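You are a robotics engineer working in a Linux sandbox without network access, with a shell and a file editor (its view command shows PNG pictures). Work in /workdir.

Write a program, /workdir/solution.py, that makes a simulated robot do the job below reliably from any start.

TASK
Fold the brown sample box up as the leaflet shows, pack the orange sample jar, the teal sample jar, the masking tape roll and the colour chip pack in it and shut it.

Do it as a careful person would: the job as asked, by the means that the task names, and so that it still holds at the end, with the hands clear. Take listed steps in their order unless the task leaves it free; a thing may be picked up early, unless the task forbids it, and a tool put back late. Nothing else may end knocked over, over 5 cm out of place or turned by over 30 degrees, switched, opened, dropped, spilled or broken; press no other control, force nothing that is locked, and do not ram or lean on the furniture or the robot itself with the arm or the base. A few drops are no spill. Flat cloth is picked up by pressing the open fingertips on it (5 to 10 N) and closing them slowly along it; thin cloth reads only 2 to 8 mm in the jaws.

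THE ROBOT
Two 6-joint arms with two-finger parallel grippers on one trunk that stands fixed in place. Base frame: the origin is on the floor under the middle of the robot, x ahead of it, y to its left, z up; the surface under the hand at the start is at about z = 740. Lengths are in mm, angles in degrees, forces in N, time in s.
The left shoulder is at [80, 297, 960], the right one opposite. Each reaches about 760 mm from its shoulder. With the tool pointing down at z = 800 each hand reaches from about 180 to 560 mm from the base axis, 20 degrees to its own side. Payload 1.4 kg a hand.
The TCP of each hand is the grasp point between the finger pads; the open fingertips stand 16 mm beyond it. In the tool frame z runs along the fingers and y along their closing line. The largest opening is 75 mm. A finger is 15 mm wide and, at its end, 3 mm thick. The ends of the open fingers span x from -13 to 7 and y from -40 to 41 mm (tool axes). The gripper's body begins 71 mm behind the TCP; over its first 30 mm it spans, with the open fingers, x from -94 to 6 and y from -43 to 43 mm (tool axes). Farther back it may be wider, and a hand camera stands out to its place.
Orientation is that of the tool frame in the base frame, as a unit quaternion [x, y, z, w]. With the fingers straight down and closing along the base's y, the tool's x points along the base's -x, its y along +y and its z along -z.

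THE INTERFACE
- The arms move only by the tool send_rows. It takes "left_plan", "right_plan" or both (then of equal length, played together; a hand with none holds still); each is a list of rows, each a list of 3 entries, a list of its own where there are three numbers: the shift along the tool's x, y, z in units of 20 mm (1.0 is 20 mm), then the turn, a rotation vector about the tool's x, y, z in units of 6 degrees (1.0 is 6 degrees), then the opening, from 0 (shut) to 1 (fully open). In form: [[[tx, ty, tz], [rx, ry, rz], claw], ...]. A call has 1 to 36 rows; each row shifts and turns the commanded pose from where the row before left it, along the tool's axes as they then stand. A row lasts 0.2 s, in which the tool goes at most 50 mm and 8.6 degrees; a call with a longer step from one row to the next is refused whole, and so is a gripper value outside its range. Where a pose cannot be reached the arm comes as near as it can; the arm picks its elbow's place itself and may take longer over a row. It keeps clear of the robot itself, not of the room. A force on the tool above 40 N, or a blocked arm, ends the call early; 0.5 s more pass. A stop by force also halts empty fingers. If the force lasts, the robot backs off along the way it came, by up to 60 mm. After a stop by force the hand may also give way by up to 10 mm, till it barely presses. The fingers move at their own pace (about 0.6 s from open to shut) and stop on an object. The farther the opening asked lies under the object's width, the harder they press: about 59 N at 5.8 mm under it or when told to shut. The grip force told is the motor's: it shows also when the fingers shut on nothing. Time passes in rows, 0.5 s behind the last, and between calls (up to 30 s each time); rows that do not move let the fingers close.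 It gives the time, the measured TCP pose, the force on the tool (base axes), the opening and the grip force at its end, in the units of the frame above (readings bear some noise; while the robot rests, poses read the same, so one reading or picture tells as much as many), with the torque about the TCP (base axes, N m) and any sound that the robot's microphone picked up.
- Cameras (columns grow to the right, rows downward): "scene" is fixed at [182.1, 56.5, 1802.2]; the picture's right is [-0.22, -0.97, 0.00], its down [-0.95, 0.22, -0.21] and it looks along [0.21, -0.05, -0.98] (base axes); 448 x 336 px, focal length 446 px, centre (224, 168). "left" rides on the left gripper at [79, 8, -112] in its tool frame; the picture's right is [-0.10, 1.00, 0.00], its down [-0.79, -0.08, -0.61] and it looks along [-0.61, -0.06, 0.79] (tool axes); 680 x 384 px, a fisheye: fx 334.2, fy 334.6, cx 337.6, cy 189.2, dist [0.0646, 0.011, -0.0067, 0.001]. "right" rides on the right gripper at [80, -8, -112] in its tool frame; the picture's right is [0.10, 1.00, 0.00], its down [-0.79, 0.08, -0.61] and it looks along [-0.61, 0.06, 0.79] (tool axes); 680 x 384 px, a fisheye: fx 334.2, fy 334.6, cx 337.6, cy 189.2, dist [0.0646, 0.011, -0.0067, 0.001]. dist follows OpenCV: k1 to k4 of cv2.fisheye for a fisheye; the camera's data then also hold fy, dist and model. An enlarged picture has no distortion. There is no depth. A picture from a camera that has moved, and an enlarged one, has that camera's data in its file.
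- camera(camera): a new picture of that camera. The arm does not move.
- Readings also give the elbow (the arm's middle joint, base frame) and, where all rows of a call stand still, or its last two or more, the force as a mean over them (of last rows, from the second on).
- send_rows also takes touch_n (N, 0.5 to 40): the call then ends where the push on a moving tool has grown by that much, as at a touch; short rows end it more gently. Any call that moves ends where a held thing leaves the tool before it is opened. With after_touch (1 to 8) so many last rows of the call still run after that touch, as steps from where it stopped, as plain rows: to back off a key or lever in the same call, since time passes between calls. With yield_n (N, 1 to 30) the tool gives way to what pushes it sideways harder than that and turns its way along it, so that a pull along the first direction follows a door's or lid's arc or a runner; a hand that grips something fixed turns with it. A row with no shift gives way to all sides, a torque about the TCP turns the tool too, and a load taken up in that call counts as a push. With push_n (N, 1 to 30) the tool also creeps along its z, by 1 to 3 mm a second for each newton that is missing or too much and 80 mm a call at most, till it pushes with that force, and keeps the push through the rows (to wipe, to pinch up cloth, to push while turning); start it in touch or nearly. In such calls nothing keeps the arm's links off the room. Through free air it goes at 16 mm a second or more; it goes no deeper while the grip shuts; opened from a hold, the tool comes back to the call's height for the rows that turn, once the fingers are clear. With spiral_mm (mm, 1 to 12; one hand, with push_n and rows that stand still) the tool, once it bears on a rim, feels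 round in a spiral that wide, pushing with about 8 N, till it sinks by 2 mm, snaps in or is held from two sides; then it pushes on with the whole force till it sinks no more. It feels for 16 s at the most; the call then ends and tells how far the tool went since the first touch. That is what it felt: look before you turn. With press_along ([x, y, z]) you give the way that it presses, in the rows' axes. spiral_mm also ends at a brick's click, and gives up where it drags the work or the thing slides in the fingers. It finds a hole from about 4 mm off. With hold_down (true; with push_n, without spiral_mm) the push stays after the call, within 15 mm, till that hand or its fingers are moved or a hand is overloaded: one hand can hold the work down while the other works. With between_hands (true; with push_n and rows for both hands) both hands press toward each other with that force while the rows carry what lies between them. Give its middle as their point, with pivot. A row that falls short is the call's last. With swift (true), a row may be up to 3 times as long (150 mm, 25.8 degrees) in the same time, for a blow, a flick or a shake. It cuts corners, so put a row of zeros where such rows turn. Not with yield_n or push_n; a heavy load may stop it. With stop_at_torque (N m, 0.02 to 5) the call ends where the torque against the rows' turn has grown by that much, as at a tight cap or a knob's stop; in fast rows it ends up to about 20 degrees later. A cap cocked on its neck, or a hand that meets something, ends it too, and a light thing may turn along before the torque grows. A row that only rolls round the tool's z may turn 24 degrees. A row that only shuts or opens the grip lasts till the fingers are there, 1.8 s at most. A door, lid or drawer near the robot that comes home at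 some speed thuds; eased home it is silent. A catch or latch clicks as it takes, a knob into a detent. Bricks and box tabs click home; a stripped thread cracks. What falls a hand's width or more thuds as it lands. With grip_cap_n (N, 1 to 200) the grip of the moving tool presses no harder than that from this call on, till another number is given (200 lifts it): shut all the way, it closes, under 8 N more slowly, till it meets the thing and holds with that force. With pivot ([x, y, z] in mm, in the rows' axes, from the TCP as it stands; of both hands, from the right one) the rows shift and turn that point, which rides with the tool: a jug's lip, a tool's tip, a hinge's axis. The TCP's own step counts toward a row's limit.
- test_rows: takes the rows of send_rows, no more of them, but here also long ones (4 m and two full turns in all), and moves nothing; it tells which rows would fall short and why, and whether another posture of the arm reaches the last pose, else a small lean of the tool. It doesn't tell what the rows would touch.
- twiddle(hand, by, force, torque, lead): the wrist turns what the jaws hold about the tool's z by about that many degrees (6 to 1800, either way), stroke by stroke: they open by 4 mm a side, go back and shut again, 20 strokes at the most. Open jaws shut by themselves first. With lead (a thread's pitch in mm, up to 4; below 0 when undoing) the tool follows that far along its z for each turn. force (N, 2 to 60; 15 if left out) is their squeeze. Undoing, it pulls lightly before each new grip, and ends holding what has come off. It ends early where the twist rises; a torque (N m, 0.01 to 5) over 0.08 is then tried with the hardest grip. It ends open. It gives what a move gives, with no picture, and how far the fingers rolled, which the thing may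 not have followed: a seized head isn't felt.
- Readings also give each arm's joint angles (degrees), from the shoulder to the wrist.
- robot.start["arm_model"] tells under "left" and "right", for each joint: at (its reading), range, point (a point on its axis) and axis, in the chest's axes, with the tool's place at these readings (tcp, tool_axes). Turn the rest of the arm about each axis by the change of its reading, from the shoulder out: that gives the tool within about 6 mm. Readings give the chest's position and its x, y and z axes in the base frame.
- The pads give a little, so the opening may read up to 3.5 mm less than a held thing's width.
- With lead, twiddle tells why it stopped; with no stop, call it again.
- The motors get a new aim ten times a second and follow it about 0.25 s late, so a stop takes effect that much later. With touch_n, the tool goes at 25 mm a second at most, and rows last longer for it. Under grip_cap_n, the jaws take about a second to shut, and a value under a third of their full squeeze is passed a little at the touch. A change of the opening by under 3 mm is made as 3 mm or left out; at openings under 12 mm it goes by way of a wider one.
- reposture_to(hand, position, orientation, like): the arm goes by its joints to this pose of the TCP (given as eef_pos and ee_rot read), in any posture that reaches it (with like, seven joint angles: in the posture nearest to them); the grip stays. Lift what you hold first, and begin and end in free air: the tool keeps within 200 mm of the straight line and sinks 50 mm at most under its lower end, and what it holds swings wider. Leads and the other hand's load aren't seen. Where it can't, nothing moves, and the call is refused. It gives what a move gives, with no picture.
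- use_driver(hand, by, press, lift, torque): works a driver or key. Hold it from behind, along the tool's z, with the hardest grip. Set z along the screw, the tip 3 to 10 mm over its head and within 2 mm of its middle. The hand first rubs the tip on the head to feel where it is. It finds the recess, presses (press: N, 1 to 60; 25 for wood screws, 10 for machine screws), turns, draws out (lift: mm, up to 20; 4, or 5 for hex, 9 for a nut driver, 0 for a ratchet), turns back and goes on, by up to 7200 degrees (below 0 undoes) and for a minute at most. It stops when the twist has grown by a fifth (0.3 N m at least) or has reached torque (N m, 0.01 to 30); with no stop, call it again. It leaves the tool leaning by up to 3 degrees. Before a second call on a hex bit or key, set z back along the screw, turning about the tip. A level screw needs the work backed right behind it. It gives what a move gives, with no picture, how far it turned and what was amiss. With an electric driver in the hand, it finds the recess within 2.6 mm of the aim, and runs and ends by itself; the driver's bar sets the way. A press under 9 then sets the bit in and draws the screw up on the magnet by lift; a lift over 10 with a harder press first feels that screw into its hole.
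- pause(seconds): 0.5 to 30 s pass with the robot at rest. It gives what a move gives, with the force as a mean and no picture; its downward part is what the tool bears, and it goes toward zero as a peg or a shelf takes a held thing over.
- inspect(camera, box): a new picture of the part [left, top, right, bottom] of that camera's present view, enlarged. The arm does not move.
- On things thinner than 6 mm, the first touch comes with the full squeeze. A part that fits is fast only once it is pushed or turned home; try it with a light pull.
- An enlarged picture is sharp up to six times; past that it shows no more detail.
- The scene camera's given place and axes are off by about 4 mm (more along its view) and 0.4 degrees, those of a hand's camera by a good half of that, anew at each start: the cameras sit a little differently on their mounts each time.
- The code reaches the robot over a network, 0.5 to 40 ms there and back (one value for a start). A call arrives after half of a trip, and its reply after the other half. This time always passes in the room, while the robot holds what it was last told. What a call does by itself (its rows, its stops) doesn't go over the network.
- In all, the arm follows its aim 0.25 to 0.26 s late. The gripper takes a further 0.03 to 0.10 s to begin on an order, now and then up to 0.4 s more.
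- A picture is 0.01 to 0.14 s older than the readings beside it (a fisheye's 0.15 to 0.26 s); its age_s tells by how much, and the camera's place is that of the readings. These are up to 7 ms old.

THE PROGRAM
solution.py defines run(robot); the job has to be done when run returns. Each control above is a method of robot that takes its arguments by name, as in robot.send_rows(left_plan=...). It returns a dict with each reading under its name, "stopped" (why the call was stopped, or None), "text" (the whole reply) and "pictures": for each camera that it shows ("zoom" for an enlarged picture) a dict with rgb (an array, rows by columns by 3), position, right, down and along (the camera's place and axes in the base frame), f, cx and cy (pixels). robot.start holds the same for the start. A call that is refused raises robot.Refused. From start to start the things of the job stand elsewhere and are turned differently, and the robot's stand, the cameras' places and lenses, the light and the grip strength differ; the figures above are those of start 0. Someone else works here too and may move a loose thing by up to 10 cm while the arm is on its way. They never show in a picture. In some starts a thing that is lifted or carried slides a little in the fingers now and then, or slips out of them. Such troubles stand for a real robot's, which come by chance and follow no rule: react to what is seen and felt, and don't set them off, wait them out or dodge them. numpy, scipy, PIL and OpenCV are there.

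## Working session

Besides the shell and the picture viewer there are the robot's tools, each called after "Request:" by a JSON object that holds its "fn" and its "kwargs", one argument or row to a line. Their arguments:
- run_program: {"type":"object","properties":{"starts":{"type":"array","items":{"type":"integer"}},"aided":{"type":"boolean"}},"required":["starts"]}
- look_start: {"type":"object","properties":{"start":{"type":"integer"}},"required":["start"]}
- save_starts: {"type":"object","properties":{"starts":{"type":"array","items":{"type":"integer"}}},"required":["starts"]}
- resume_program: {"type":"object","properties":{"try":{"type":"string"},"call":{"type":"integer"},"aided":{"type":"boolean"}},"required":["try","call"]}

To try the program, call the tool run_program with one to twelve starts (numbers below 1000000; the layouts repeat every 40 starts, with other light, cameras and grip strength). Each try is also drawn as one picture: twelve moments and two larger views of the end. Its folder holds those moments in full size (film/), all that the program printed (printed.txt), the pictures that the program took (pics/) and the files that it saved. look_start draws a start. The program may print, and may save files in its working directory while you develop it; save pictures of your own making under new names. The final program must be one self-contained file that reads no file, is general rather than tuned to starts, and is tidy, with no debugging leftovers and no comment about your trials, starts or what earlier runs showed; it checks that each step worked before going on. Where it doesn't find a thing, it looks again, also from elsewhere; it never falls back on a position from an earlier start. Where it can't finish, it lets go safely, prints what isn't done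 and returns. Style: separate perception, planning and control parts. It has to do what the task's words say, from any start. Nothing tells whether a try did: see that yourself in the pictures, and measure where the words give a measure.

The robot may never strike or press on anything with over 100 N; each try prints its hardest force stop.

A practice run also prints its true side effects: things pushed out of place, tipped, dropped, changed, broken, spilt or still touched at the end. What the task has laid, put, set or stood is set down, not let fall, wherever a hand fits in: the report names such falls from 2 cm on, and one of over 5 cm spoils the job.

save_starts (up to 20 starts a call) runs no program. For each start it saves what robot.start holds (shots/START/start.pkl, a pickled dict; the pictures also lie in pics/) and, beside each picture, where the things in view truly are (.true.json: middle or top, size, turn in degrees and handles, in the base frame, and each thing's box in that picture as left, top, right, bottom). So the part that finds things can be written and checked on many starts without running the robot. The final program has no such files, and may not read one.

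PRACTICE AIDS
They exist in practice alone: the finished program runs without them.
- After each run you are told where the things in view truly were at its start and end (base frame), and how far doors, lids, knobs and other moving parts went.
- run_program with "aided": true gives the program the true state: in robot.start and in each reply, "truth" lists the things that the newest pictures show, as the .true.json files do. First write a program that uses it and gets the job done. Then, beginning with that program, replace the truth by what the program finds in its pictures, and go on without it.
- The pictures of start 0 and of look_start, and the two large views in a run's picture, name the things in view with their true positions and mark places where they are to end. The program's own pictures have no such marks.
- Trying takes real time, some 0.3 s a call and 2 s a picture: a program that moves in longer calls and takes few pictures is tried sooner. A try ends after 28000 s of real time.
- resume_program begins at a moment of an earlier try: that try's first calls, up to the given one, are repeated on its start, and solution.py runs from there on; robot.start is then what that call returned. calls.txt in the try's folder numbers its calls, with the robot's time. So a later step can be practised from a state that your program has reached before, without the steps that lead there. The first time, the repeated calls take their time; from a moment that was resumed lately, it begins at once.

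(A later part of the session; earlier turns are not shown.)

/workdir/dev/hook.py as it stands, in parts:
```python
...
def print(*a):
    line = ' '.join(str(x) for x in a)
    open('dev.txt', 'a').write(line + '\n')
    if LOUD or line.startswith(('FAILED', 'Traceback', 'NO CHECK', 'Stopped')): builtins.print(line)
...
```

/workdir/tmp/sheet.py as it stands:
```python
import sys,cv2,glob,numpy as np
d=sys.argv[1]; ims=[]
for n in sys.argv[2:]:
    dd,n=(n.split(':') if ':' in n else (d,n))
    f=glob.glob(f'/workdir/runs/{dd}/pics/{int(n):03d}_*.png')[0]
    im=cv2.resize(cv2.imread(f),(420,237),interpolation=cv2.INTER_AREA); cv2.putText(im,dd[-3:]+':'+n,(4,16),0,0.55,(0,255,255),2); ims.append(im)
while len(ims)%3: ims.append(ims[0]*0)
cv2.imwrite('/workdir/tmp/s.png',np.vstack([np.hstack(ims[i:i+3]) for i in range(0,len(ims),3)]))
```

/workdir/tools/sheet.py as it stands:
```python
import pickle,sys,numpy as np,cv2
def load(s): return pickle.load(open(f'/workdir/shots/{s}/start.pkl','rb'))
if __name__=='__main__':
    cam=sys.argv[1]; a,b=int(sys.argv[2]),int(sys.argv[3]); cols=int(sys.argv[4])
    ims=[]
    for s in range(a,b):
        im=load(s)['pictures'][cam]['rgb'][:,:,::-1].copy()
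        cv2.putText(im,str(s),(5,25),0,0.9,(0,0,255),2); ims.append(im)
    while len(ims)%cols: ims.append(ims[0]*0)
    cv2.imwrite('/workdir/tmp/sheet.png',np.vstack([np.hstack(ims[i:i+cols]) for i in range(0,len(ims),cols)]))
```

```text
truly, at the start (base frame, mm): brown sample box middle [446.0, -169.0, 741.0], turned 173.0 degrees; orange sample jar middle [469.0, 157.0, 759.0], turned -99.0 degrees; brown sample box inside top [446.0, -171.0, 743.0], turned 173.0 degrees; teal sample jar middle [457.0, 82.0, 759.0], turned -99.0 degrees; masking tape roll middle [557.0, 141.0, 753.0], turned 171.0 degrees; colour chip pack middle [545.0, 66.0, 753.0], turned -99.0 degrees; brown sample box right side middle [329.0, -156.0, 741.0], turned to -0.0 degrees (shut 90.0, open 0.0); brown sample box right front ear middle [341.0, -44.0, 742.0], turned to -0.0 degrees (shut 90.0, open 0.0); brown sample box right back ear middle [316.0, -268.0, 741.0], turned to 0.0 degrees (shut 90.0, open 0.0); brown sample box front wall middle [459.0, -57.0, 741.0], turned to -0.0 degrees (shut 90.0, open 0.0); folded teal t-shirt middle [514.0, 378.0, 792.0], turned -90.0 degrees; brown sample box wall top middle [462.0, -27.0, 741.0], turned to 0.0 degrees (shut 90.0, open 0.0); brown sample box inner wall middle [465.0, 2.0, 741.0], turned to 0.0 degrees (shut 90.0, open 0.0); folded teal t-shirt middle [527.0, 377.0, 771.0], turned -89.0 degrees; folded teal t-shirt middle [518.0, 380.0, 750.0], turned -91.0 degrees; brown sample box back wall middle [433.0, -282.0, 742.0], turned to 0.0 degrees (shut 90.0, open 0.0)
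truly, at the end (base frame, mm): brown sample box middle [428.0, -175.0, 741.0], turned 173.0 degrees; orange sample jar middle [432.0, -221.0, 758.0], turned 152.0 degrees; brown sample box inside top [428.0, -177.0, 743.0], turned 173.0 degrees; teal sample jar middle [384.0, -213.0, 758.0], turned 92.0 degrees; masking tape roll middle [472.0, -156.0, 752.0], turned -173.0 degrees; colour chip pack middle [394.0, -148.0, 752.0], turned 163.0 degrees; mini roller sleeve middle [367.0, -721.0, 770.0], turned -180.0 degrees; folded teal t-shirt middle [514.0, 378.0, 792.0], turned -90.0 degrees; folded teal t-shirt middle [527.0, 377.0, 771.0], turned -89.0 degrees; sanding block middle [457.0, -675.0, 758.0], turned -90.0 degrees; folded teal t-shirt middle [518.0, 380.0, 750.0], turned -91.0 degrees; stencil brush middle [367.0, -779.0, 781.0], turned -180.0 degrees; brown sample box right back ear middle [356.0, -250.0, 768.0], turned to 89.5 degrees (shut 90.0, open 0.0); brown sample box back wall middle [417.0, -262.0, 768.0], turned to 87.7 degrees (shut 90.0, open 0.0); pink tape roll middle [367.0, -846.0, 749.0], turned -180.0 degrees; brown sample box right lid wing middle [341.0, -169.0, 770.0], turned to 89.4 degrees (shut 90.0, open 0.0)
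truly, parts that move: brown sample box right side turns from 90 (shut) to 0 (open) degrees: -0 at the start, -0 to 152.3 on the way, 89.7 at the end; brown sample box right front ear turns from 90 (shut) to 0 (open) degrees: -0 at the start, -49.6 to 144.2 on the way, 89.6 at the end; brown sample box right back ear turns from 90 (shut) to 0 (open) degrees: 0 at the start, -49.5 to 147.4 on the way, 89.5 at the end; brown sample box front wall turns from 90 (shut) to 0 (open) degrees: -0 at the start, -0.2 to 90.6 on the way, 89.5 at the end; brown sample box wall top turns from 90 (shut) to 0 (open) degrees: 0 at the start, -0.3 to 91.2 on the way, 88.8 at the end; brown sample box inner wall turns from 90 (shut) to 0 (open) degrees: 0 at the start, 0 to 111 on the way, 90.5 at the end; brown sample box back wall turns from 90 (shut) to 0 (open) degrees: 0 at the start, -1.4 to 90.5 on the way, 87.7 at the end; brown sample box right lid wing turns from 90 (shut) to 0 (open) degrees: 0 at the start, 0 to 152.5 on the way, 89.4 at the end

start 616: the program ran to its end; ended at 1790 s after 862 calls; force stops 0; side effects: none; picture: runs/115_start616/film.png
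truly, at the start (base frame, mm): brown sample box middle [423.0, -177.0, 741.0], turned -167.0 degrees; orange sample jar middle [389.0, 228.0, 759.0], turned -100.0 degrees; brown sample box inside top [423.0, -178.0, 743.0], turned -167.0 degrees; teal sample jar middle [376.0, 153.0, 759.0], turned -100.0 degrees; masking tape roll middle [477.0, 210.0, 753.0], turned 170.0 degrees; colour chip pack middle [464.0, 135.0, 753.0], turned -100.0 degrees; brown sample box right front ear middle [282.0, -94.0, 741.0], turned to -0.0 degrees (shut 90.0, open 0.0); brown sample box right side middle [308.0, -204.0, 741.0], turned to 0.0 degrees (shut 90.0, open 0.0); brown sample box front wall middle [397.0, -66.0, 741.0], turned to -0.0 degrees (shut 90.0, open 0.0); brown sample box wall top middle [390.0, -37.0, 741.0], turned to 0.0 degrees (shut 90.0, open 0.0); brown sample box inner wall middle [384.0, -9.0, 741.0], turned to 0.0 degrees (shut 90.0, open 0.0); picking tray middle [430.0, 182.0, 747.0], turned -100.0 degrees; folded teal t-shirt middle [414.0, 428.0, 792.0], turned -90.0 degrees; brown sample box right back ear middle [333.0, -313.0, 741.0], turned to 0.0 degrees (shut 90.0, open 0.0); folded teal t-shirt middle [427.0, 427.0, 771.0], turned -89.0 degrees; brown sample box left front ear middle [512.0, -40.0, 741.0], turned to -0.0 degrees (shut 90.0, open 0.0)
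truly, at the end (base frame, mm): brown sample box middle [417.0, -105.0, 741.0], turned 178.0 degrees; orange sample jar middle [428.0, -151.0, 758.0], turned -101.0 degrees; brown sample box inside top [417.0, -107.0, 743.0], turned 178.0 degrees; teal sample jar middle [368.0, -151.0, 758.0], turned -81.0 degrees; masking tape roll middle [457.0, -82.0, 752.0], turned 27.0 degrees; colour chip pack middle [382.0, -82.0, 752.0], turned -153.0 degrees; folded teal t-shirt middle [414.0, 428.0, 792.0], turned -90.0 degrees; folded teal t-shirt middle [427.0, 427.0, 771.0], turned -89.0 degrees; folded teal t-shirt middle [418.0, 430.0, 750.0], turned -91.0 degrees; mini roller sleeve middle [267.0, -671.0, 770.0], turned 180.0 degrees; sanding block middle [357.0, -625.0, 758.0], turned -90.0 degrees; stencil brush middle [267.0, -729.0, 781.0], turned 180.0 degrees; pink tape roll middle [267.0, -796.0, 749.0], turned 180.0 degrees; picking tray middle [430.0, 181.0, 747.0], turned -100.0 degrees; brown sample box right back ear middle [351.0, -186.0, 768.0], turned to 89.6 degrees (shut 90.0, open 0.0); brown sample box back wall middle [413.0, -193.0, 768.0], turned to 87.8 degrees (shut 90.0, open 0.0)
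truly, parts that move: brown sample box right front ear turns from 90 (shut) to 0 (open) degrees: -0 at the start, -40.8 to 146.2 on the way, 89.6 at the end; brown sample box right side turns from 90 (shut) to 0 (open) degrees: 0 at the start, 0 to 150.2 on the way, 89.7 at the end; brown sample box front wall turns from 90 (shut) to 0 (open) degrees: -0 at the start, -0.1 to 90.6 on the way, 89.5 at the end; brown sample box wall top turns from 90 (shut) to 0 (open) degrees: 0 at the start, -0.4 to 89.5 on the way, 86.9 at the end; brown sample box inner wall turns from 90 (shut) to 0 (open) degrees: 0 at the start, 0 to 112.4 on the way, 92.3 at the end; brown sample box right back ear turns from 90 (shut) to 0 (open) degrees: 0 at the start, -40.8 to 146.9 on the way, 89.6 at the end; brown sample box left front ear turns from 90 (shut) to 0 (open) degrees: -0 at the start, -28.4 to 145 on the way, 89.6 at the end; brown sample box back wall turns from 90 (shut) to 0 (open) degrees: 0 at the start, -1 to 90.5 on the way, 87.8 at the end

start 617: the program ran to its end; ended at 1910 s after 895 calls; force stops 0; side effects: none; picture: runs/115_start617/film.png
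truly, at the start (base frame, mm): brown sample box middle [404.0, -114.0, 741.0], turned -171.0 degrees; orange sample jar middle [305.0, 228.0, 759.0], turned -87.0 degrees; brown sample box inside top [404.0, -115.0, 743.0], turned -171.0 degrees; teal sample jar middle [309.0, 152.0, 759.0], turned -87.0 degrees; masking tape roll middle [395.0, 231.0, 753.0], turned -177.0 degrees; colour chip pack middle [399.0, 155.0, 753.0], turned -87.0 degrees; brown sample box right front ear middle [270.0, -21.0, 741.0], turned to -0.0 degrees (shut 90.0, open 0.0); picking tray middle [355.0, 193.0, 747.0], turned -87.0 degrees; brown sample box right side middle [287.0, -132.0, 741.0], turned to -0.0 degrees (shut 90.0, open 0.0); brown sample box front wall middle [386.0, -2.0, 741.0], turned to -0.0 degrees (shut 90.0, open 0.0); brown sample box wall top middle [382.0, 28.0, 741.0], turned to 0.0 degrees (shut 90.0, open 0.0); brown sample box inner wall middle [377.0, 57.0, 741.0], turned to 0.0 degrees (shut 90.0, open 0.0); folded teal t-shirt middle [364.0, 478.0, 792.0], turned -90.0 degrees; brown sample box right back ear middle [305.0, -243.0, 741.0], turned to 0.0 degrees (shut 90.0, open 0.0); folded teal t-shirt middle [377.0, 477.0, 771.0], turned -89.0 degrees; brown sample box back wall middle [422.0, -226.0, 741.0], turned to -0.0 degrees (shut 90.0, open 0.0)
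truly, at the end (base frame, mm): brown sample box middle [378.0, -81.0, 741.0], turned -178.0 degrees; orange sample jar middle [395.0, -127.0, 758.0], turned -146.0 degrees; brown sample box inside top [378.0, -82.0, 743.0], turned -178.0 degrees; teal sample jar middle [335.0, -127.0, 758.0], turned -105.0 degrees; masking tape roll middle [419.0, -54.0, 752.0], turned 146.0 degrees; colour chip pack middle [340.0, -60.0, 752.0], turned -148.0 degrees; folded teal t-shirt middle [364.0, 478.0, 792.0], turned -90.0 degrees; folded teal t-shirt middle [377.0, 477.0, 771.0], turned -89.0 degrees; folded teal t-shirt middle [368.0, 480.0, 750.0], turned -91.0 degrees; sanding block middle [307.0, -575.0, 758.0], turned -90.0 degrees; mini roller sleeve middle [217.0, -621.0, 770.0], turned 180.0 degrees; stencil brush middle [217.0, -679.0, 781.0], turned 180.0 degrees; pink tape roll middle [217.0, -746.0, 749.0], turned 180.0 degrees; picking tray middle [355.0, 193.0, 747.0], turned -87.0 degrees; wooden caddy middle [428.0, -775.0, 775.0], turned -90.0 degrees; green tape roll middle [217.0, -829.0, 749.0], turned 180.0 degrees
truly, parts that move: brown sample box right front ear turns from 90 (shut) to 0 (open) degrees: -0 at the start, -27.6 to 145.4 on the way, 89.6 at the end; brown sample box right side turns from 90 (shut) to 0 (open) degrees: -0 at the start, -0 to 146.2 on the way, 89.7 at the end; brown sample box front wall turns from 90 (shut) to 0 (open) degrees: -0 at the start, -0.4 to 90.7 on the way, 89.5 at the end; brown sample box wall top turns from 90 (shut) to 0 (open) degrees: 0 at the start, -1.5 to 91.7 on the way, 89.9 at the end; brown sample box inner wall turns from 90 (shut) to 0 (open) degrees: 0 at the start, 0 to 112 on the way,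 89.4 at the end; brown sample box right back ear turns from 90 (shut) to 0 (open) degrees: 0 at the start, -27.6 to 146 on the way, 89.5 at the end; brown sample box back wall turns from 90 (shut) to 0 (open) degrees: -0 at the start, -1.1 to 90.5 on the way, 87.7 at the end; brown sample box right lid wing turns from 90 (shut) to 0 (open) degrees: 0 at the start, 0 to 149.2 on the way, 88.4 at the end

start 618: the program ran to its end; ended at 1938 s after 932 calls; force stops 0; side effects: none; picture: runs/115_start618/film.png
truly, at the start (base frame, mm): brown sample box middle [348.0, -145.0, 741.0], turned -151.0 degrees; orange sample jar middle [351.0, 206.0, 759.0], turned -87.0 degrees; brown sample box inside top [349.0, -147.0, 743.0], turned -151.0 degrees; teal sample jar middle [354.0, 130.0, 759.0], turned -87.0 degrees; masking tape roll middle [441.0, 208.0, 753.0], turned -177.0 degrees; colour chip pack middle [444.0, 132.0, 753.0], turned -87.0 degrees; brown sample box front wall middle [294.0, -46.0, 741.0], turned to -0.0 degrees (shut 90.0, open 0.0); brown sample box wall top middle [279.0, -20.0, 741.0], turned to 0.0 degrees (shut 90.0, open 0.0); brown sample box right front ear middle [190.0, -103.0, 741.0], turned to -0.0 degrees (shut 90.0, open 0.0); brown sample box inner wall middle [265.0, 6.0, 741.0], turned to 0.0 degrees (shut 90.0, open 0.0); picking tray middle [400.0, 170.0, 747.0], turned -87.0 degrees; brown sample box right side middle [244.0, -202.0, 741.0], turned to 0.0 degrees (shut 90.0, open 0.0); brown sample box left front ear middle [397.0, 10.0, 741.0], turned to -0.0 degrees (shut 90.0, open 0.0); brown sample box left side middle [452.0, -88.0, 741.0], turned to 0.0 degrees (shut 90.0, open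 0.0); brown sample box back wall middle [402.0, -245.0, 741.0], turned to -0.0 degrees (shut 90.0, open 0.0); brown sample box right back ear middle [298.0, -301.0, 741.0], turned to 0.0 degrees (shut 90.0, open 0.0)
truly, at the end (base frame, mm): brown sample box middle [385.0, -118.0, 741.0], turned -178.0 degrees; orange sample jar middle [403.0, -159.0, 758.0], turned -85.0 degrees; teal sample jar middle [339.0, -167.0, 758.0], turned 159.0 degrees; masking tape roll middle [422.0, -90.0, 752.0], turned 165.0 degrees; colour chip pack middle [344.0, -102.0, 752.0], turned 172.0 degrees; folded teal t-shirt middle [414.0, 428.0, 792.0], turned -90.0 degrees; folded teal t-shirt middle [427.0, 427.0, 771.0], turned -89.0 degrees; mini roller sleeve middle [267.0, -671.0, 770.0], turned 180.0 degrees; sanding block middle [357.0, -625.0, 758.0], turned -90.0 degrees; folded teal t-shirt middle [418.0, 430.0, 750.0], turned -91.0 degrees; stencil brush middle [267.0, -729.0, 781.0], turned 180.0 degrees; pink tape roll middle [267.0, -796.0, 749.0], turned 180.0 degrees; brown sample box right back ear middle [326.0, -204.0, 768.0], turned to 89.5 degrees (shut 90.0, open 0.0); picking tray middle [400.0, 167.0, 747.0], turned -87.0 degrees; brown sample box back wall middle [388.0, -205.0, 768.0], turned to 87.8 degrees (shut 90.0, open 0.0); green tape roll middle [267.0, -879.0, 749.0], turned 180.0 degrees
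truly, parts that move: brown sample box front wall turns from 90 (shut) to 0 (open) degrees: -0 at the start, -0.8 to 90.5 on the way, 89.5 at the end; brown sample box wall top turns from 90 (shut) to 0 (open) degrees: 0 at the start, -0.4 to 89.8 on the way, 86.5 at the end; brown sample box right front ear turns from 90 (shut) to 0 (open) degrees: -0 at the start, -62.9 to 146.1 on the way, 89.6 at the end; brown sample box inner wall turns from 90 (shut) to 0 (open) degrees: 0 at the start, 0 to 127.9 on the way, 92.7 at the end; brown sample box right side turns from 90 (shut) to 0 (open) degrees: 0 at the start, 0 to 156.1 on the way, 89.7 at the end; brown sample box left front ear turns from 90 (shut) to 0 (open) degrees: -0 at the start, -27.8 to 145.2 on the way, 89.6 at the end; brown sample box left side turns from 90 (shut) to 0 (open) degrees: 0 at the start, 0 to 148 on the way, 89.7 at the end; brown sample box back wall turns from 90 (shut) to 0 (open) degrees: -0 at the start, -1.1 to 90.5 on the way, 87.8 at the end

start 619: the program ran to its end; ended at 1925 s after 935 calls; force stops 0; side effects: none; picture: runs/115_start619/film.png
truly, at the start (base frame, mm): brown sample box middle [432.0, -148.0, 741.0], turned 179.0 degrees; orange sample jar middle [400.0, 226.0, 759.0], turned -99.0 degrees; brown sample box inside top [432.0, -150.0, 743.0], turned 179.0 degrees; teal sample jar middle [389.0, 151.0, 759.0], turned -99.0 degrees; masking tape roll middle [489.0, 210.0, 753.0], turned 171.0 degrees; colour chip pack middle [478.0, 135.0, 753.0], turned -99.0 degrees; brown sample box right side middle [313.0, -146.0, 741.0], turned to 0.0 degrees (shut 90.0, open 0.0); brown sample box right front ear middle [315.0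, -34.0, 741.0], turned to -0.0 degrees (shut 90.0, open 0.0); brown sample box right back ear middle [312.0, -259.0, 741.0], turned to 0.0 degrees (shut 90.0, open 0.0); brown sample box front wall middle [433.0, -35.0, 741.0], turned to -0.0 degrees (shut 90.0, open 0.0); picking tray middle [442.0, 181.0, 747.0], turned -99.0 degrees; brown sample box wall top middle [434.0, -5.0, 741.0], turned to 0.0 degrees (shut 90.0, open 0.0); brown sample box back wall middle [430.0, -261.0, 742.0], turned to 0.0 degrees (shut 90.0, open 0.0); brown sample box inner wall middle [434.0, 24.0, 741.0], turned to 0.0 degrees (shut 90.0, open 0.0); folded teal t-shirt middle [414.0, 428.0, 792.0], turned -90.0 degrees; brown sample box right lid wing middle [321.0, -371.0, 742.0], turned to -0.0 degrees (shut 90.0, open 0.0)
truly, at the end (base frame, mm): brown sample box middle [383.0, -103.0, 741.0], turned 176.0 degrees; orange sample jar middle [392.0, -146.0, 758.0], turned -121.0 degrees; brown sample box inside top [383.0, -104.0, 743.0], turned 176.0 degrees; teal sample jar middle [333.0, -143.0, 758.0], turned -82.0 degrees; masking tape roll middle [424.0, -82.0, 752.0], turned 7.0 degrees; colour chip pack middle [346.0, -77.0, 752.0], turned -153.0 degrees; folded teal t-shirt middle [414.0, 428.0, 792.0], turned -90.0 degrees; folded teal t-shirt middle [427.0, 427.0, 771.0], turned -89.0 degrees; mini roller sleeve middle [267.0, -671.0, 770.0], turned 180.0 degrees; folded teal t-shirt middle [418.0, 430.0, 750.0], turned -91.0 degrees; sanding block middle [357.0, -625.0, 758.0], turned -90.0 degrees; stencil brush middle [267.0, -729.0, 781.0], turned 180.0 degrees; pink tape roll middle [267.0, -796.0, 749.0], turned 180.0 degrees; picking tray middle [442.0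, 181.0, 747.0], turned -99.0 degrees; brown sample box right back ear middle [316.0, -182.0, 768.0], turned to 89.5 degrees (shut 90.0, open 0.0); brown sample box back wall middle [378.0, -190.0, 768.0], turned to 87.8 degrees (shut 90.0, open 0.0)
truly, parts that move: brown sample box right side turns from 90 (shut) to 0 (open) degrees: 0 at the start, 0 to 142.5 on the way, 89.6 at the end; brown sample box right front ear turns from 90 (shut) to 0 (open) degrees: -0 at the start, -17.5 to 141.3 on the way, 89.6 at the end; brown sample box right back ear turns from 90 (shut) to 0 (open) degrees: 0 at the start, -17.4 to 146.4 on the way, 89.5 at the end; brown sample box front wall turns from 90 (shut) to 0 (open) degrees: -0 at the start, -0.2 to 91.1 on the way, 89.5 at the end; brown sample box wall top turns from 90 (shut) to 0 (open) degrees: 0 at the start, -0.3 to 93.7 on the way, 90.5 at the end; brown sample box back wall turns from 90 (shut) to 0 (open) degrees: 0 at the start, -1 to 90.5 on the way, 87.8 at the end; brown sample box inner wall turns from 90 (shut) to 0 (open) degrees: 0 at the start, 0 to 125.4 on the way, 88.8 at the end; brown sample box right lid wing turns from 90 (shut) to 0 (open) degrees: -0 at the start, -0 to 154.2 on the way, 91.4 at the end

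start 620: the program ran to its end; ended at 1922 s after 939 calls; force stops 4, the hardest at 46 N; side effects: none; picture: runs/115_start620/film.png
truly, at the start (base frame, mm): brown sample box middle [290.0, -302.0, 741.0], turned -159.0 degrees; orange sample jar middle [326.0, 49.0, 759.0], turned -74.0 degrees; brown sample box inside top [290.0, -303.0, 743.0], turned -159.0 degrees; teal sample jar middle [346.0, -24.0, 759.0], turned -74.0 degrees; masking tape roll middle [413.0, 71.0, 753.0], turned -164.0 degrees; colour chip pack middle [433.0, -2.0, 753.0], turned -74.0 degrees; folded teal t-shirt middle [364.0, 278.0, 792.0], turned -90.0 degrees; brown sample box left front ear middle [360.0, -155.0, 741.0], turned to -0.0 degrees (shut 90.0, open 0.0); brown sample box front wall middle [250.0, -196.0, 741.0], turned to -0.0 degrees (shut 90.0, open 0.0); brown sample box left side middle [400.0, -260.0, 741.0], turned to 0.0 degrees (shut 90.0, open 0.0); folded teal t-shirt middle [377.0, 277.0, 771.0], turned -89.0 degrees; brown sample box wall top middle [239.0, -168.0, 741.0], turned to 0.0 degrees (shut 90.0, open 0.0); brown sample box inner wall middle [229.0, -140.0, 741.0], turned to 0.0 degrees (shut 90.0, open 0.0); folded teal t-shirt middle [368.0, 280.0, 750.0], turned -91.0 degrees; brown sample box left back ear middle [440.0, -365.0, 741.0], turned to 0.0 degrees (shut 90.0, open 0.0); brown sample box back wall middle [330.0, -408.0, 741.0], turned to -0.0 degrees (shut 90.0, open 0.0)
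truly, at the end (base frame, mm): brown sample box middle [423.0, -242.0, 741.0], turned 176.0 degrees; orange sample jar middle [428.0, -290.0, 758.0], turned -39.0 degrees; teal sample jar middle [372.0, -284.0, 758.0], turned -59.0 degrees; masking tape roll middle [458.0, -222.0, 752.0], turned -129.0 degrees; colour chip pack middle [385.0, -212.0, 752.0], turned -153.0 degrees; folded teal t-shirt middle [364.0, 278.0, 792.0], turned -90.0 degrees; folded teal t-shirt middle [377.0, 277.0, 771.0], turned -89.0 degrees; folded teal t-shirt middle [368.0, 280.0, 750.0], turned -91.0 degrees; brown sample box right back ear middle [355.0, -321.0, 768.0], turned to 89.6 degrees (shut 90.0, open 0.0); brown sample box back wall middle [417.0, -329.0, 768.0], turned to 87.8 degrees (shut 90.0, open 0.0); sanding block middle [307.0, -775.0, 758.0], turned -90.0 degrees; brown sample box right lid wing middle [336.0, -240.0, 770.0], turned to 90.0 degrees (shut 90.0, open 0.0); brown sample box right side middle [331.0, -235.0, 768.0], turned to 89.7 degrees (shut 90.0, open 0.0); mini roller sleeve middle [217.0, -821.0, 770.0], turned 180.0 degrees; brown sample box lid middle [422.0, -249.0, 791.0], turned to 94.6 degrees (shut 90.0, open 0.0); stencil brush middle [217.0, -879.0, 781.0], turned 180.0 degrees
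truly, parts that move: brown sample box left front ear turns from 90 (shut) to 0 (open) degrees: -0 at the start, -27.8 to 143.7 on the way, 89.6 at the end; brown sample box front wall turns from 90 (shut) to 0 (open) degrees: -0 at the start, -0.3 to 90.5 on the way, 89.5 at the end; brown sample box left side turns from 90 (shut) to 0 (open) degrees: 0 at the start, 0 to 147.8 on the way, 89.7 at the end; brown sample box wall top turns from 90 (shut) to 0 (open) degrees: 0 at the start, -0.3 to 90.1 on the way, 87 at the end; brown sample box inner wall turns from 90 (shut) to 0 (open) degrees: 0 at the start, 0 to 120.2 on the way, 92.2 at the end; brown sample box left back ear turns from 90 (shut) to 0 (open) degrees: 0 at the start, -27.8 to 145.5 on the way, 89.6 at the end; brown sample box back wall turns from 90 (shut) to 0 (open) degrees: -0 at the start, -1.3 to 90.5 on the way, 87.8 at the end; brown sample box right back ear turns from 90 (shut) to 0 (open) degrees: 0 at the start, -70.3 to 146.3 on the way, 89.6 at the end

start 621: the program ran to its end; ended at 1978 s after 978 calls; force stops 2, the hardest at 40 N; side effects: none; picture: runs/115_start621/film.png
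truly, at the start (base frame, mm): brown sample box middle [396.0, -242.0, 741.0], turned 157.0 degrees; orange sample jar middle [322.0, 130.0, 759.0], turned -85.0 degrees; brown sample box inside top [395.0, -243.0, 743.0], turned 157.0 degrees; teal sample jar middle [329.0, 55.0, 759.0], turned -85.0 degrees; masking tape roll middle [412.0, 136.0, 753.0], turned -175.0 degrees; colour chip pack middle [418.0, 61.0, 753.0], turned -85.0 degrees; brown sample box right side middle [287.0, -196.0, 741.0], turned to 0.0 degrees (shut 90.0, open 0.0); folded teal t-shirt middle [414.0, 328.0, 792.0], turned -90.0 degrees; brown sample box right back ear middle [243.0, -300.0, 741.0], turned to 0.0 degrees (shut 90.0, open 0.0); folded teal t-shirt middle [427.0, 327.0, 771.0], turned -89.0 degrees; brown sample box right front ear middle [330.0, -92.0, 741.0], turned to -0.0 degrees (shut 90.0, open 0.0); brown sample box back wall middle [352.0, -346.0, 741.0], turned to -0.0 degrees (shut 90.0, open 0.0); brown sample box front wall middle [439.0, -137.0, 741.0], turned to -0.0 degrees (shut 90.0, open 0.0); folded teal t-shirt middle [418.0, 330.0, 750.0], turned -91.0 degrees; brown sample box wall top middle [451.0, -109.0, 741.0], turned to -0.0 degrees (shut 90.0, open 0.0); brown sample box inner wall middle [462.0, -82.0, 741.0], turned to -0.0 degrees (shut 90.0, open 0.0)
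truly, at the end (base frame, mm): brown sample box middle [427.0, -177.0, 741.0], turned 168.0 degrees; orange sample jar middle [422.0, -221.0, 758.0], turned -177.0 degrees; brown sample box inside top [427.0, -178.0, 743.0], turned 168.0 degrees; teal sample jar middle [366.0, -215.0, 758.0], turned -54.0 degrees; masking tape roll middle [458.0, -168.0, 752.0], turned 136.0 degrees; colour chip pack middle [400.0, -143.0, 752.0], turned -81.0 degrees; folded teal t-shirt middle [414.0, 328.0, 792.0], turned -90.0 degrees; folded teal t-shirt middle [427.0, 327.0, 771.0], turned -89.0 degrees; folded teal t-shirt middle [418.0, 330.0, 750.0], turned -91.0 degrees; mini roller sleeve middle [267.0, -771.0, 770.0], turned 180.0 degrees; sanding block middle [357.0, -725.0, 758.0], turned -90.0 degrees; stencil brush middle [267.0, -829.0, 781.0], turned 180.0 degrees; brown sample box right back ear middle [349.0, -245.0, 768.0], turned to 89.5 degrees (shut 90.0, open 0.0); brown sample box back wall middle [409.0, -262.0, 768.0], turned to 87.7 degrees (shut 90.0, open 0.0); picking tray middle [382.0, 102.0, 747.0], turned -84.0 degrees
truly, parts that move: brown sample box right side turns from 90 (shut) to 0 (open) degrees: 0 at the start, 0 to 143.1 on the way, 89.7 at the end; brown sample box right back ear turns from 90 (shut) to 0 (open) degrees: 0 at the start, -19.2 to 143.9 on the way, 89.5 at the end; brown sample box right front ear turns from 90 (shut) to 0 (open) degrees: -0 at the start, -19.3 to 144.6 on the way, 89.6 at the end; brown sample box back wall turns from 90 (shut) to 0 (open) degrees: -0 at the start, -1.1 to 90.5 on the way, 87.7 at the end; brown sample box front wall turns from 90 (shut) to 0 (open) degrees: -0 at the start, -0.2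 to 91.3 on the way, 89.5 at the end; brown sample box wall top turns from 90 (shut) to 0 (open) degrees: -0 at the start, -0.5 to 91.4 on the way, 88.1 at the end; brown sample box inner wall turns from 90 (shut) to 0 (open) degrees: -0 at the start, -0 to 123.2 on the way, 91.1 at the end; brown sample box right lid wing turns from 90 (shut) to 0 (open) degrees: 0 at the start, 0 to 155 on the way, 92.1 at the end

start 622: the program ran to its end; ended at 1745 s after 820 calls; force stops 3, the hardest at 40 N; side effects: none; picture: runs/115_start622/film.png
truly, at the start (base frame, mm): brown sample box middle [435.0, -171.0, 741.0], turned 166.0 degrees; orange sample jar middle [479.0, 208.0, 759.0], turned -86.0 degrees; brown sample box inside top [434.0, -173.0, 743.0], turned 166.0 degrees; teal sample jar middle [484.0, 132.0, 759.0], turned -86.0 degrees; masking tape roll middle [569.0, 212.0, 753.0], turned -176.0 degrees; colour chip pack middle [574.0, 136.0, 753.0], turned -86.0 degrees; brown sample box right side middle [320.0, -143.0, 741.0], turned to 0.0 degrees (shut 90.0, open 0.0); brown sample box right front ear middle [347.0, -33.0, 741.0], turned to -0.0 degrees (shut 90.0, open 0.0); brown sample box right back ear middle [293.0, -252.0, 741.0], turned to 0.0 degrees (shut 90.0, open 0.0); folded teal t-shirt middle [464.0, 428.0, 792.0], turned -90.0 degrees; brown sample box front wall middle [462.0, -61.0, 741.0], turned to -0.0 degrees (shut 90.0, open 0.0); folded teal t-shirt middle [477.0, 427.0, 771.0], turned -89.0 degrees; brown sample box wall top middle [469.0, -32.0, 741.0], turned to -0.0 degrees (shut 90.0, open 0.0); folded teal t-shirt middle [468.0, 430.0, 750.0], turned -91.0 degrees; brown sample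 box inner wall middle [476.0, -4.0, 741.0], turned to -0.0 degrees (shut 90.0, open 0.0); brown sample box back wall middle [407.0, -281.0, 741.0], turned to -0.0 degrees (shut 90.0, open 0.0)
truly, at the end (base frame, mm): brown sample box middle [385.0, -55.0, 741.0], turned -176.0 degrees; orange sample jar middle [399.0, -97.0, 758.0], turned -83.0 degrees; teal sample jar middle [341.0, -102.0, 758.0], turned -84.0 degrees; masking tape roll middle [424.0, -23.0, 752.0], turned -133.0 degrees; colour chip pack middle [346.0, -36.0, 752.0], turned 176.0 degrees; mini roller sleeve middle [317.0, -671.0, 770.0], turned 180.0 degrees; folded teal t-shirt middle [464.0, 428.0, 792.0], turned -90.0 degrees; sanding block middle [407.0, -625.0, 758.0], turned -90.0 degrees; folded teal t-shirt middle [477.0, 427.0, 771.0], turned -89.0 degrees; stencil brush middle [317.0, -729.0, 781.0], turned 180.0 degrees; folded teal t-shirt middle [468.0, 430.0, 750.0], turned -91.0 degrees; pink tape roll middle [317.0, -796.0, 749.0], turned 180.0 degrees
truly, parts that move: brown sample box right side turns from 90 (shut) to 0 (open) degrees: 0 at the start, 0 to 153.1 on the way, 89.7 at the end; brown sample box right front ear turns from 90 (shut) to 0 (open) degrees: -0 at the start, -52.3 to 145.8 on the way, 89.6 at the end; brown sample box right back ear turns from 90 (shut) to 0 (open) degrees: 0 at the start, -52.3 to 147.6 on the way, 89.5 at the end; brown sample box front wall turns from 90 (shut) to 0 (open) degrees: -0 at the start, -0.2 to 90.7 on the way, 89.5 at the end; brown sample box wall top turns from 90 (shut) to 0 (open) degrees: -0 at the start, -0.3 to 91.4 on the way, 89.1 at the end; brown sample box inner wall turns from 90 (shut) to 0 (open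) degrees: -0 at the start, -0 to 111.1 on the way, 90.2 at the end; brown sample box back wall turns from 90 (shut) to 0 (open) degrees: -0 at the start, -1.1 to 90.5 on the way, 88 at the end; brown sample box right lid wing turns from 90 (shut) to 0 (open) degrees: 0 at the start, 0 to 151.3 on the way, 89.7 at the end

start 623: the program ran to its end; ended at 1727 s after 846 calls; force stops 0; side effects: none; picture: runs/115_start623/film.png
truly, at the start (base frame, mm): brown sample box middle [381.0, -243.0, 741.0], turned -164.0 degrees; orange sample jar middle [400.0, 135.0, 759.0], turned -107.0 degrees; brown sample box inside top [381.0, -245.0, 743.0], turned -164.0 degrees; teal sample jar middle [378.0, 62.0, 759.0], turned -107.0 degrees; masking tape roll middle [486.0, 106.0, 753.0], turned 163.0 degrees; colour chip pack middle [463.0, 33.0, 753.0], turned -107.0 degrees; folded teal t-shirt middle [414.0, 328.0, 792.0], turned -90.0 degrees; brown sample box right side middle [267.0, -277.0, 741.0], turned to -0.0 degrees (shut 90.0, open 0.0); brown sample box front wall middle [349.0, -135.0, 741.0], turned to -0.0 degrees (shut 90.0, open 0.0); folded teal t-shirt middle [427.0, 327.0, 771.0], turned -89.0 degrees; brown sample box right front ear middle [236.0, -169.0, 741.0], turned to -0.0 degrees (shut 90.0, open 0.0); brown sample box wall top middle [340.0, -106.0, 741.0], turned to 0.0 degrees (shut 90.0, open 0.0); folded teal t-shirt middle [418.0, 330.0, 750.0], turned -91.0 degrees; brown sample box back wall middle [413.0, -352.0, 741.0], turned to -0.0 degrees (shut 90.0, open 0.0); brown sample box right back ear middle [299.0, -385.0, 741.0], turned to 0.0 degrees (shut 90.0, open 0.0); brown sample box inner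 wall middle [332.0, -78.0, 741.0], turned to 0.0 degrees (shut 90.0, open 0.0)
truly, at the end (base frame, mm): brown sample box middle [450.0, -213.0, 741.0], turned 175.0 degrees; orange sample jar middle [455.0, -259.0, 758.0], turned -119.0 degrees; teal sample jar middle [402.0, -250.0, 758.0], turned -80.0 degrees; masking tape roll middle [482.0, -198.0, 752.0], turned 136.0 degrees; colour chip pack middle [415.0, -184.0, 752.0], turned 26.0 degrees; folded teal t-shirt middle [414.0, 328.0, 792.0], turned -90.0 degrees; folded teal t-shirt middle [427.0, 327.0, 771.0], turned -89.0 degrees; folded teal t-shirt middle [418.0, 330.0, 750.0], turned -91.0 degrees; sanding block middle [357.0, -725.0, 758.0], turned -90.0 degrees; brown sample box right back ear middle [380.0, -291.0, 768.0], turned to 89.6 degrees (shut 90.0, open 0.0); mini roller sleeve middle [267.0, -771.0, 770.0], turned 180.0 degrees; brown sample box back wall middle [442.0, -301.0, 768.0], turned to 87.7 degrees (shut 90.0, open 0.0); stencil brush middle [267.0, -829.0, 781.0], turned 180.0 degrees; brown sample box right lid wing middle [363.0, -210.0, 770.0], turned to 90.1 degrees (shut 90.0, open 0.0); brown sample box right side middle [358.0, -205.0, 768.0], turned to 89.7 degrees (shut 90.0, open 0.0); brown sample box lid middle [449.0, -220.0, 791.0], turned to 94.6 degrees (shut 90.0, open 0.0)
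truly, parts that move: brown sample box right side turns from 90 (shut) to 0 (open) degrees: -0 at the start, -0 to 153.5 on the way, 89.7 at the end; brown sample box front wall turns from 90 (shut) to 0 (open) degrees: -0 at the start, -0.9 to 90.5 on the way, 89.5 at the end; brown sample box right front ear turns from 90 (shut) to 0 (open) degrees: -0 at the start, -53.9 to 140.5 on the way, 89.6 at the end; brown sample box wall top turns from 90 (shut) to 0 (open) degrees: 0 at the start, -1.5 to 89.3 on the way, 85.9 at the end; brown sample box back wall turns from 90 (shut) to 0 (open) degrees: -0 at the start, -0.7 to 90.5 on the way, 87.7 at the end; brown sample box right back ear turns from 90 (shut) to 0 (open) degrees: 0 at the start, -53.8 to 147.7 on the way, 89.6 at the end; brown sample box inner wall turns from 90 (shut) to 0 (open) degrees: 0 at the start, 0 to 134 on the way, 93.3 at the end; brown sample box left side turns from 90 (shut) to 0 (open) degrees: 0 at the start, 0 to 148.3 on the way, 89.7 at the end
```

```bash
cd /workdir; cmp solution.py solution_115.py && echo same; a=""; for d in runs/115_*; do n=$(ls $d/pics | grep right.png | sed 's/_.*//' | sort -n | tail -1); a="$a $(basename $d):$n"; done; echo $a; python3 tmp/sheet.py x $a; ls runs/115_* | head -30; wc solution.py
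```

```text
same
115_start612:985 115_start613:941 115_start614:928 115_start615:1073 115_start616:923 115_start617:958 115_start618:996 115_start619:998 115_start620:1005 115_start621:1044 115_start622:882 115_start623:906
runs/115_start612:
calls.txt
film
film.png
pics
printed.txt
solution.py

runs/115_start613:
calls.txt
film
film.png
pics
printed.txt
solution.py

runs/115_start614:
calls.txt
film
film.png
pics
printed.txt
solution.py

runs/115_start615:
calls.txt
film
film.png
pics
printed.txt
  2374  14390 115991 solution.py
```

View /workdir/tmp/s.png

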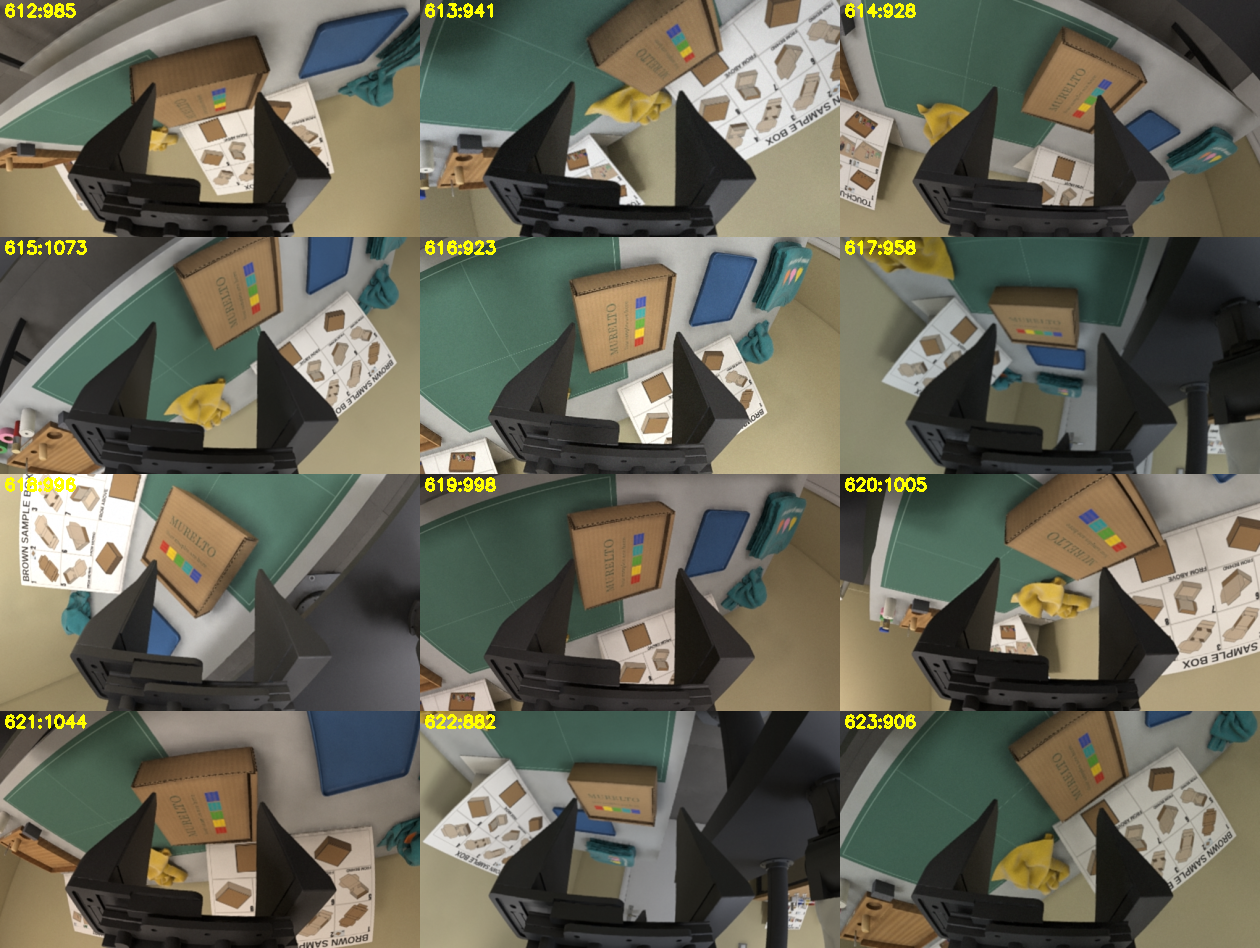

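```bash
cd /workdir; ls runs/115_start612/film; for d in runs/115_*; do echo "== $d"; tail -n 4 $d/printed.txt; done
```

```text
00_0s.png
01_44s.png
02_102s.png
03_154s.png
04_248s.png
05_418s.png
06_655s.png
07_856s.png
08_1054s.png
09_1234s.png
10_1523s.png
11_1875s.png
== runs/115_start612
== runs/115_start613
== runs/115_start614
== runs/115_start615
== runs/115_start616
== runs/115_start617
== runs/115_start618
== runs/115_start619
== runs/115_start620
== runs/115_start621
== runs/115_start622
== runs/115_start623
```

```bash
cd /workdir; python3 -c "
from PIL import Image
im=Image.open('runs/115_start620/film.png'); print(im.size)
"; grep -nE "open\(|pickle|truth|imwrite|\.save\(|import " solution.py | head -30; grep -niE "start [0-9]|run [0-9]|trial|debug|TODO" solution.py | head
```

```text
(1280, 1000)
6:import contextlib
7:import copy
8:import functools
9:import itertools
10:import re
12:import cv2
13:import numpy as np
14:from scipy import ndimage
15:from scipy.optimize import least_squares
16:from scipy.spatial import KDTree
17:from scipy.spatial.transform import Rotation
```

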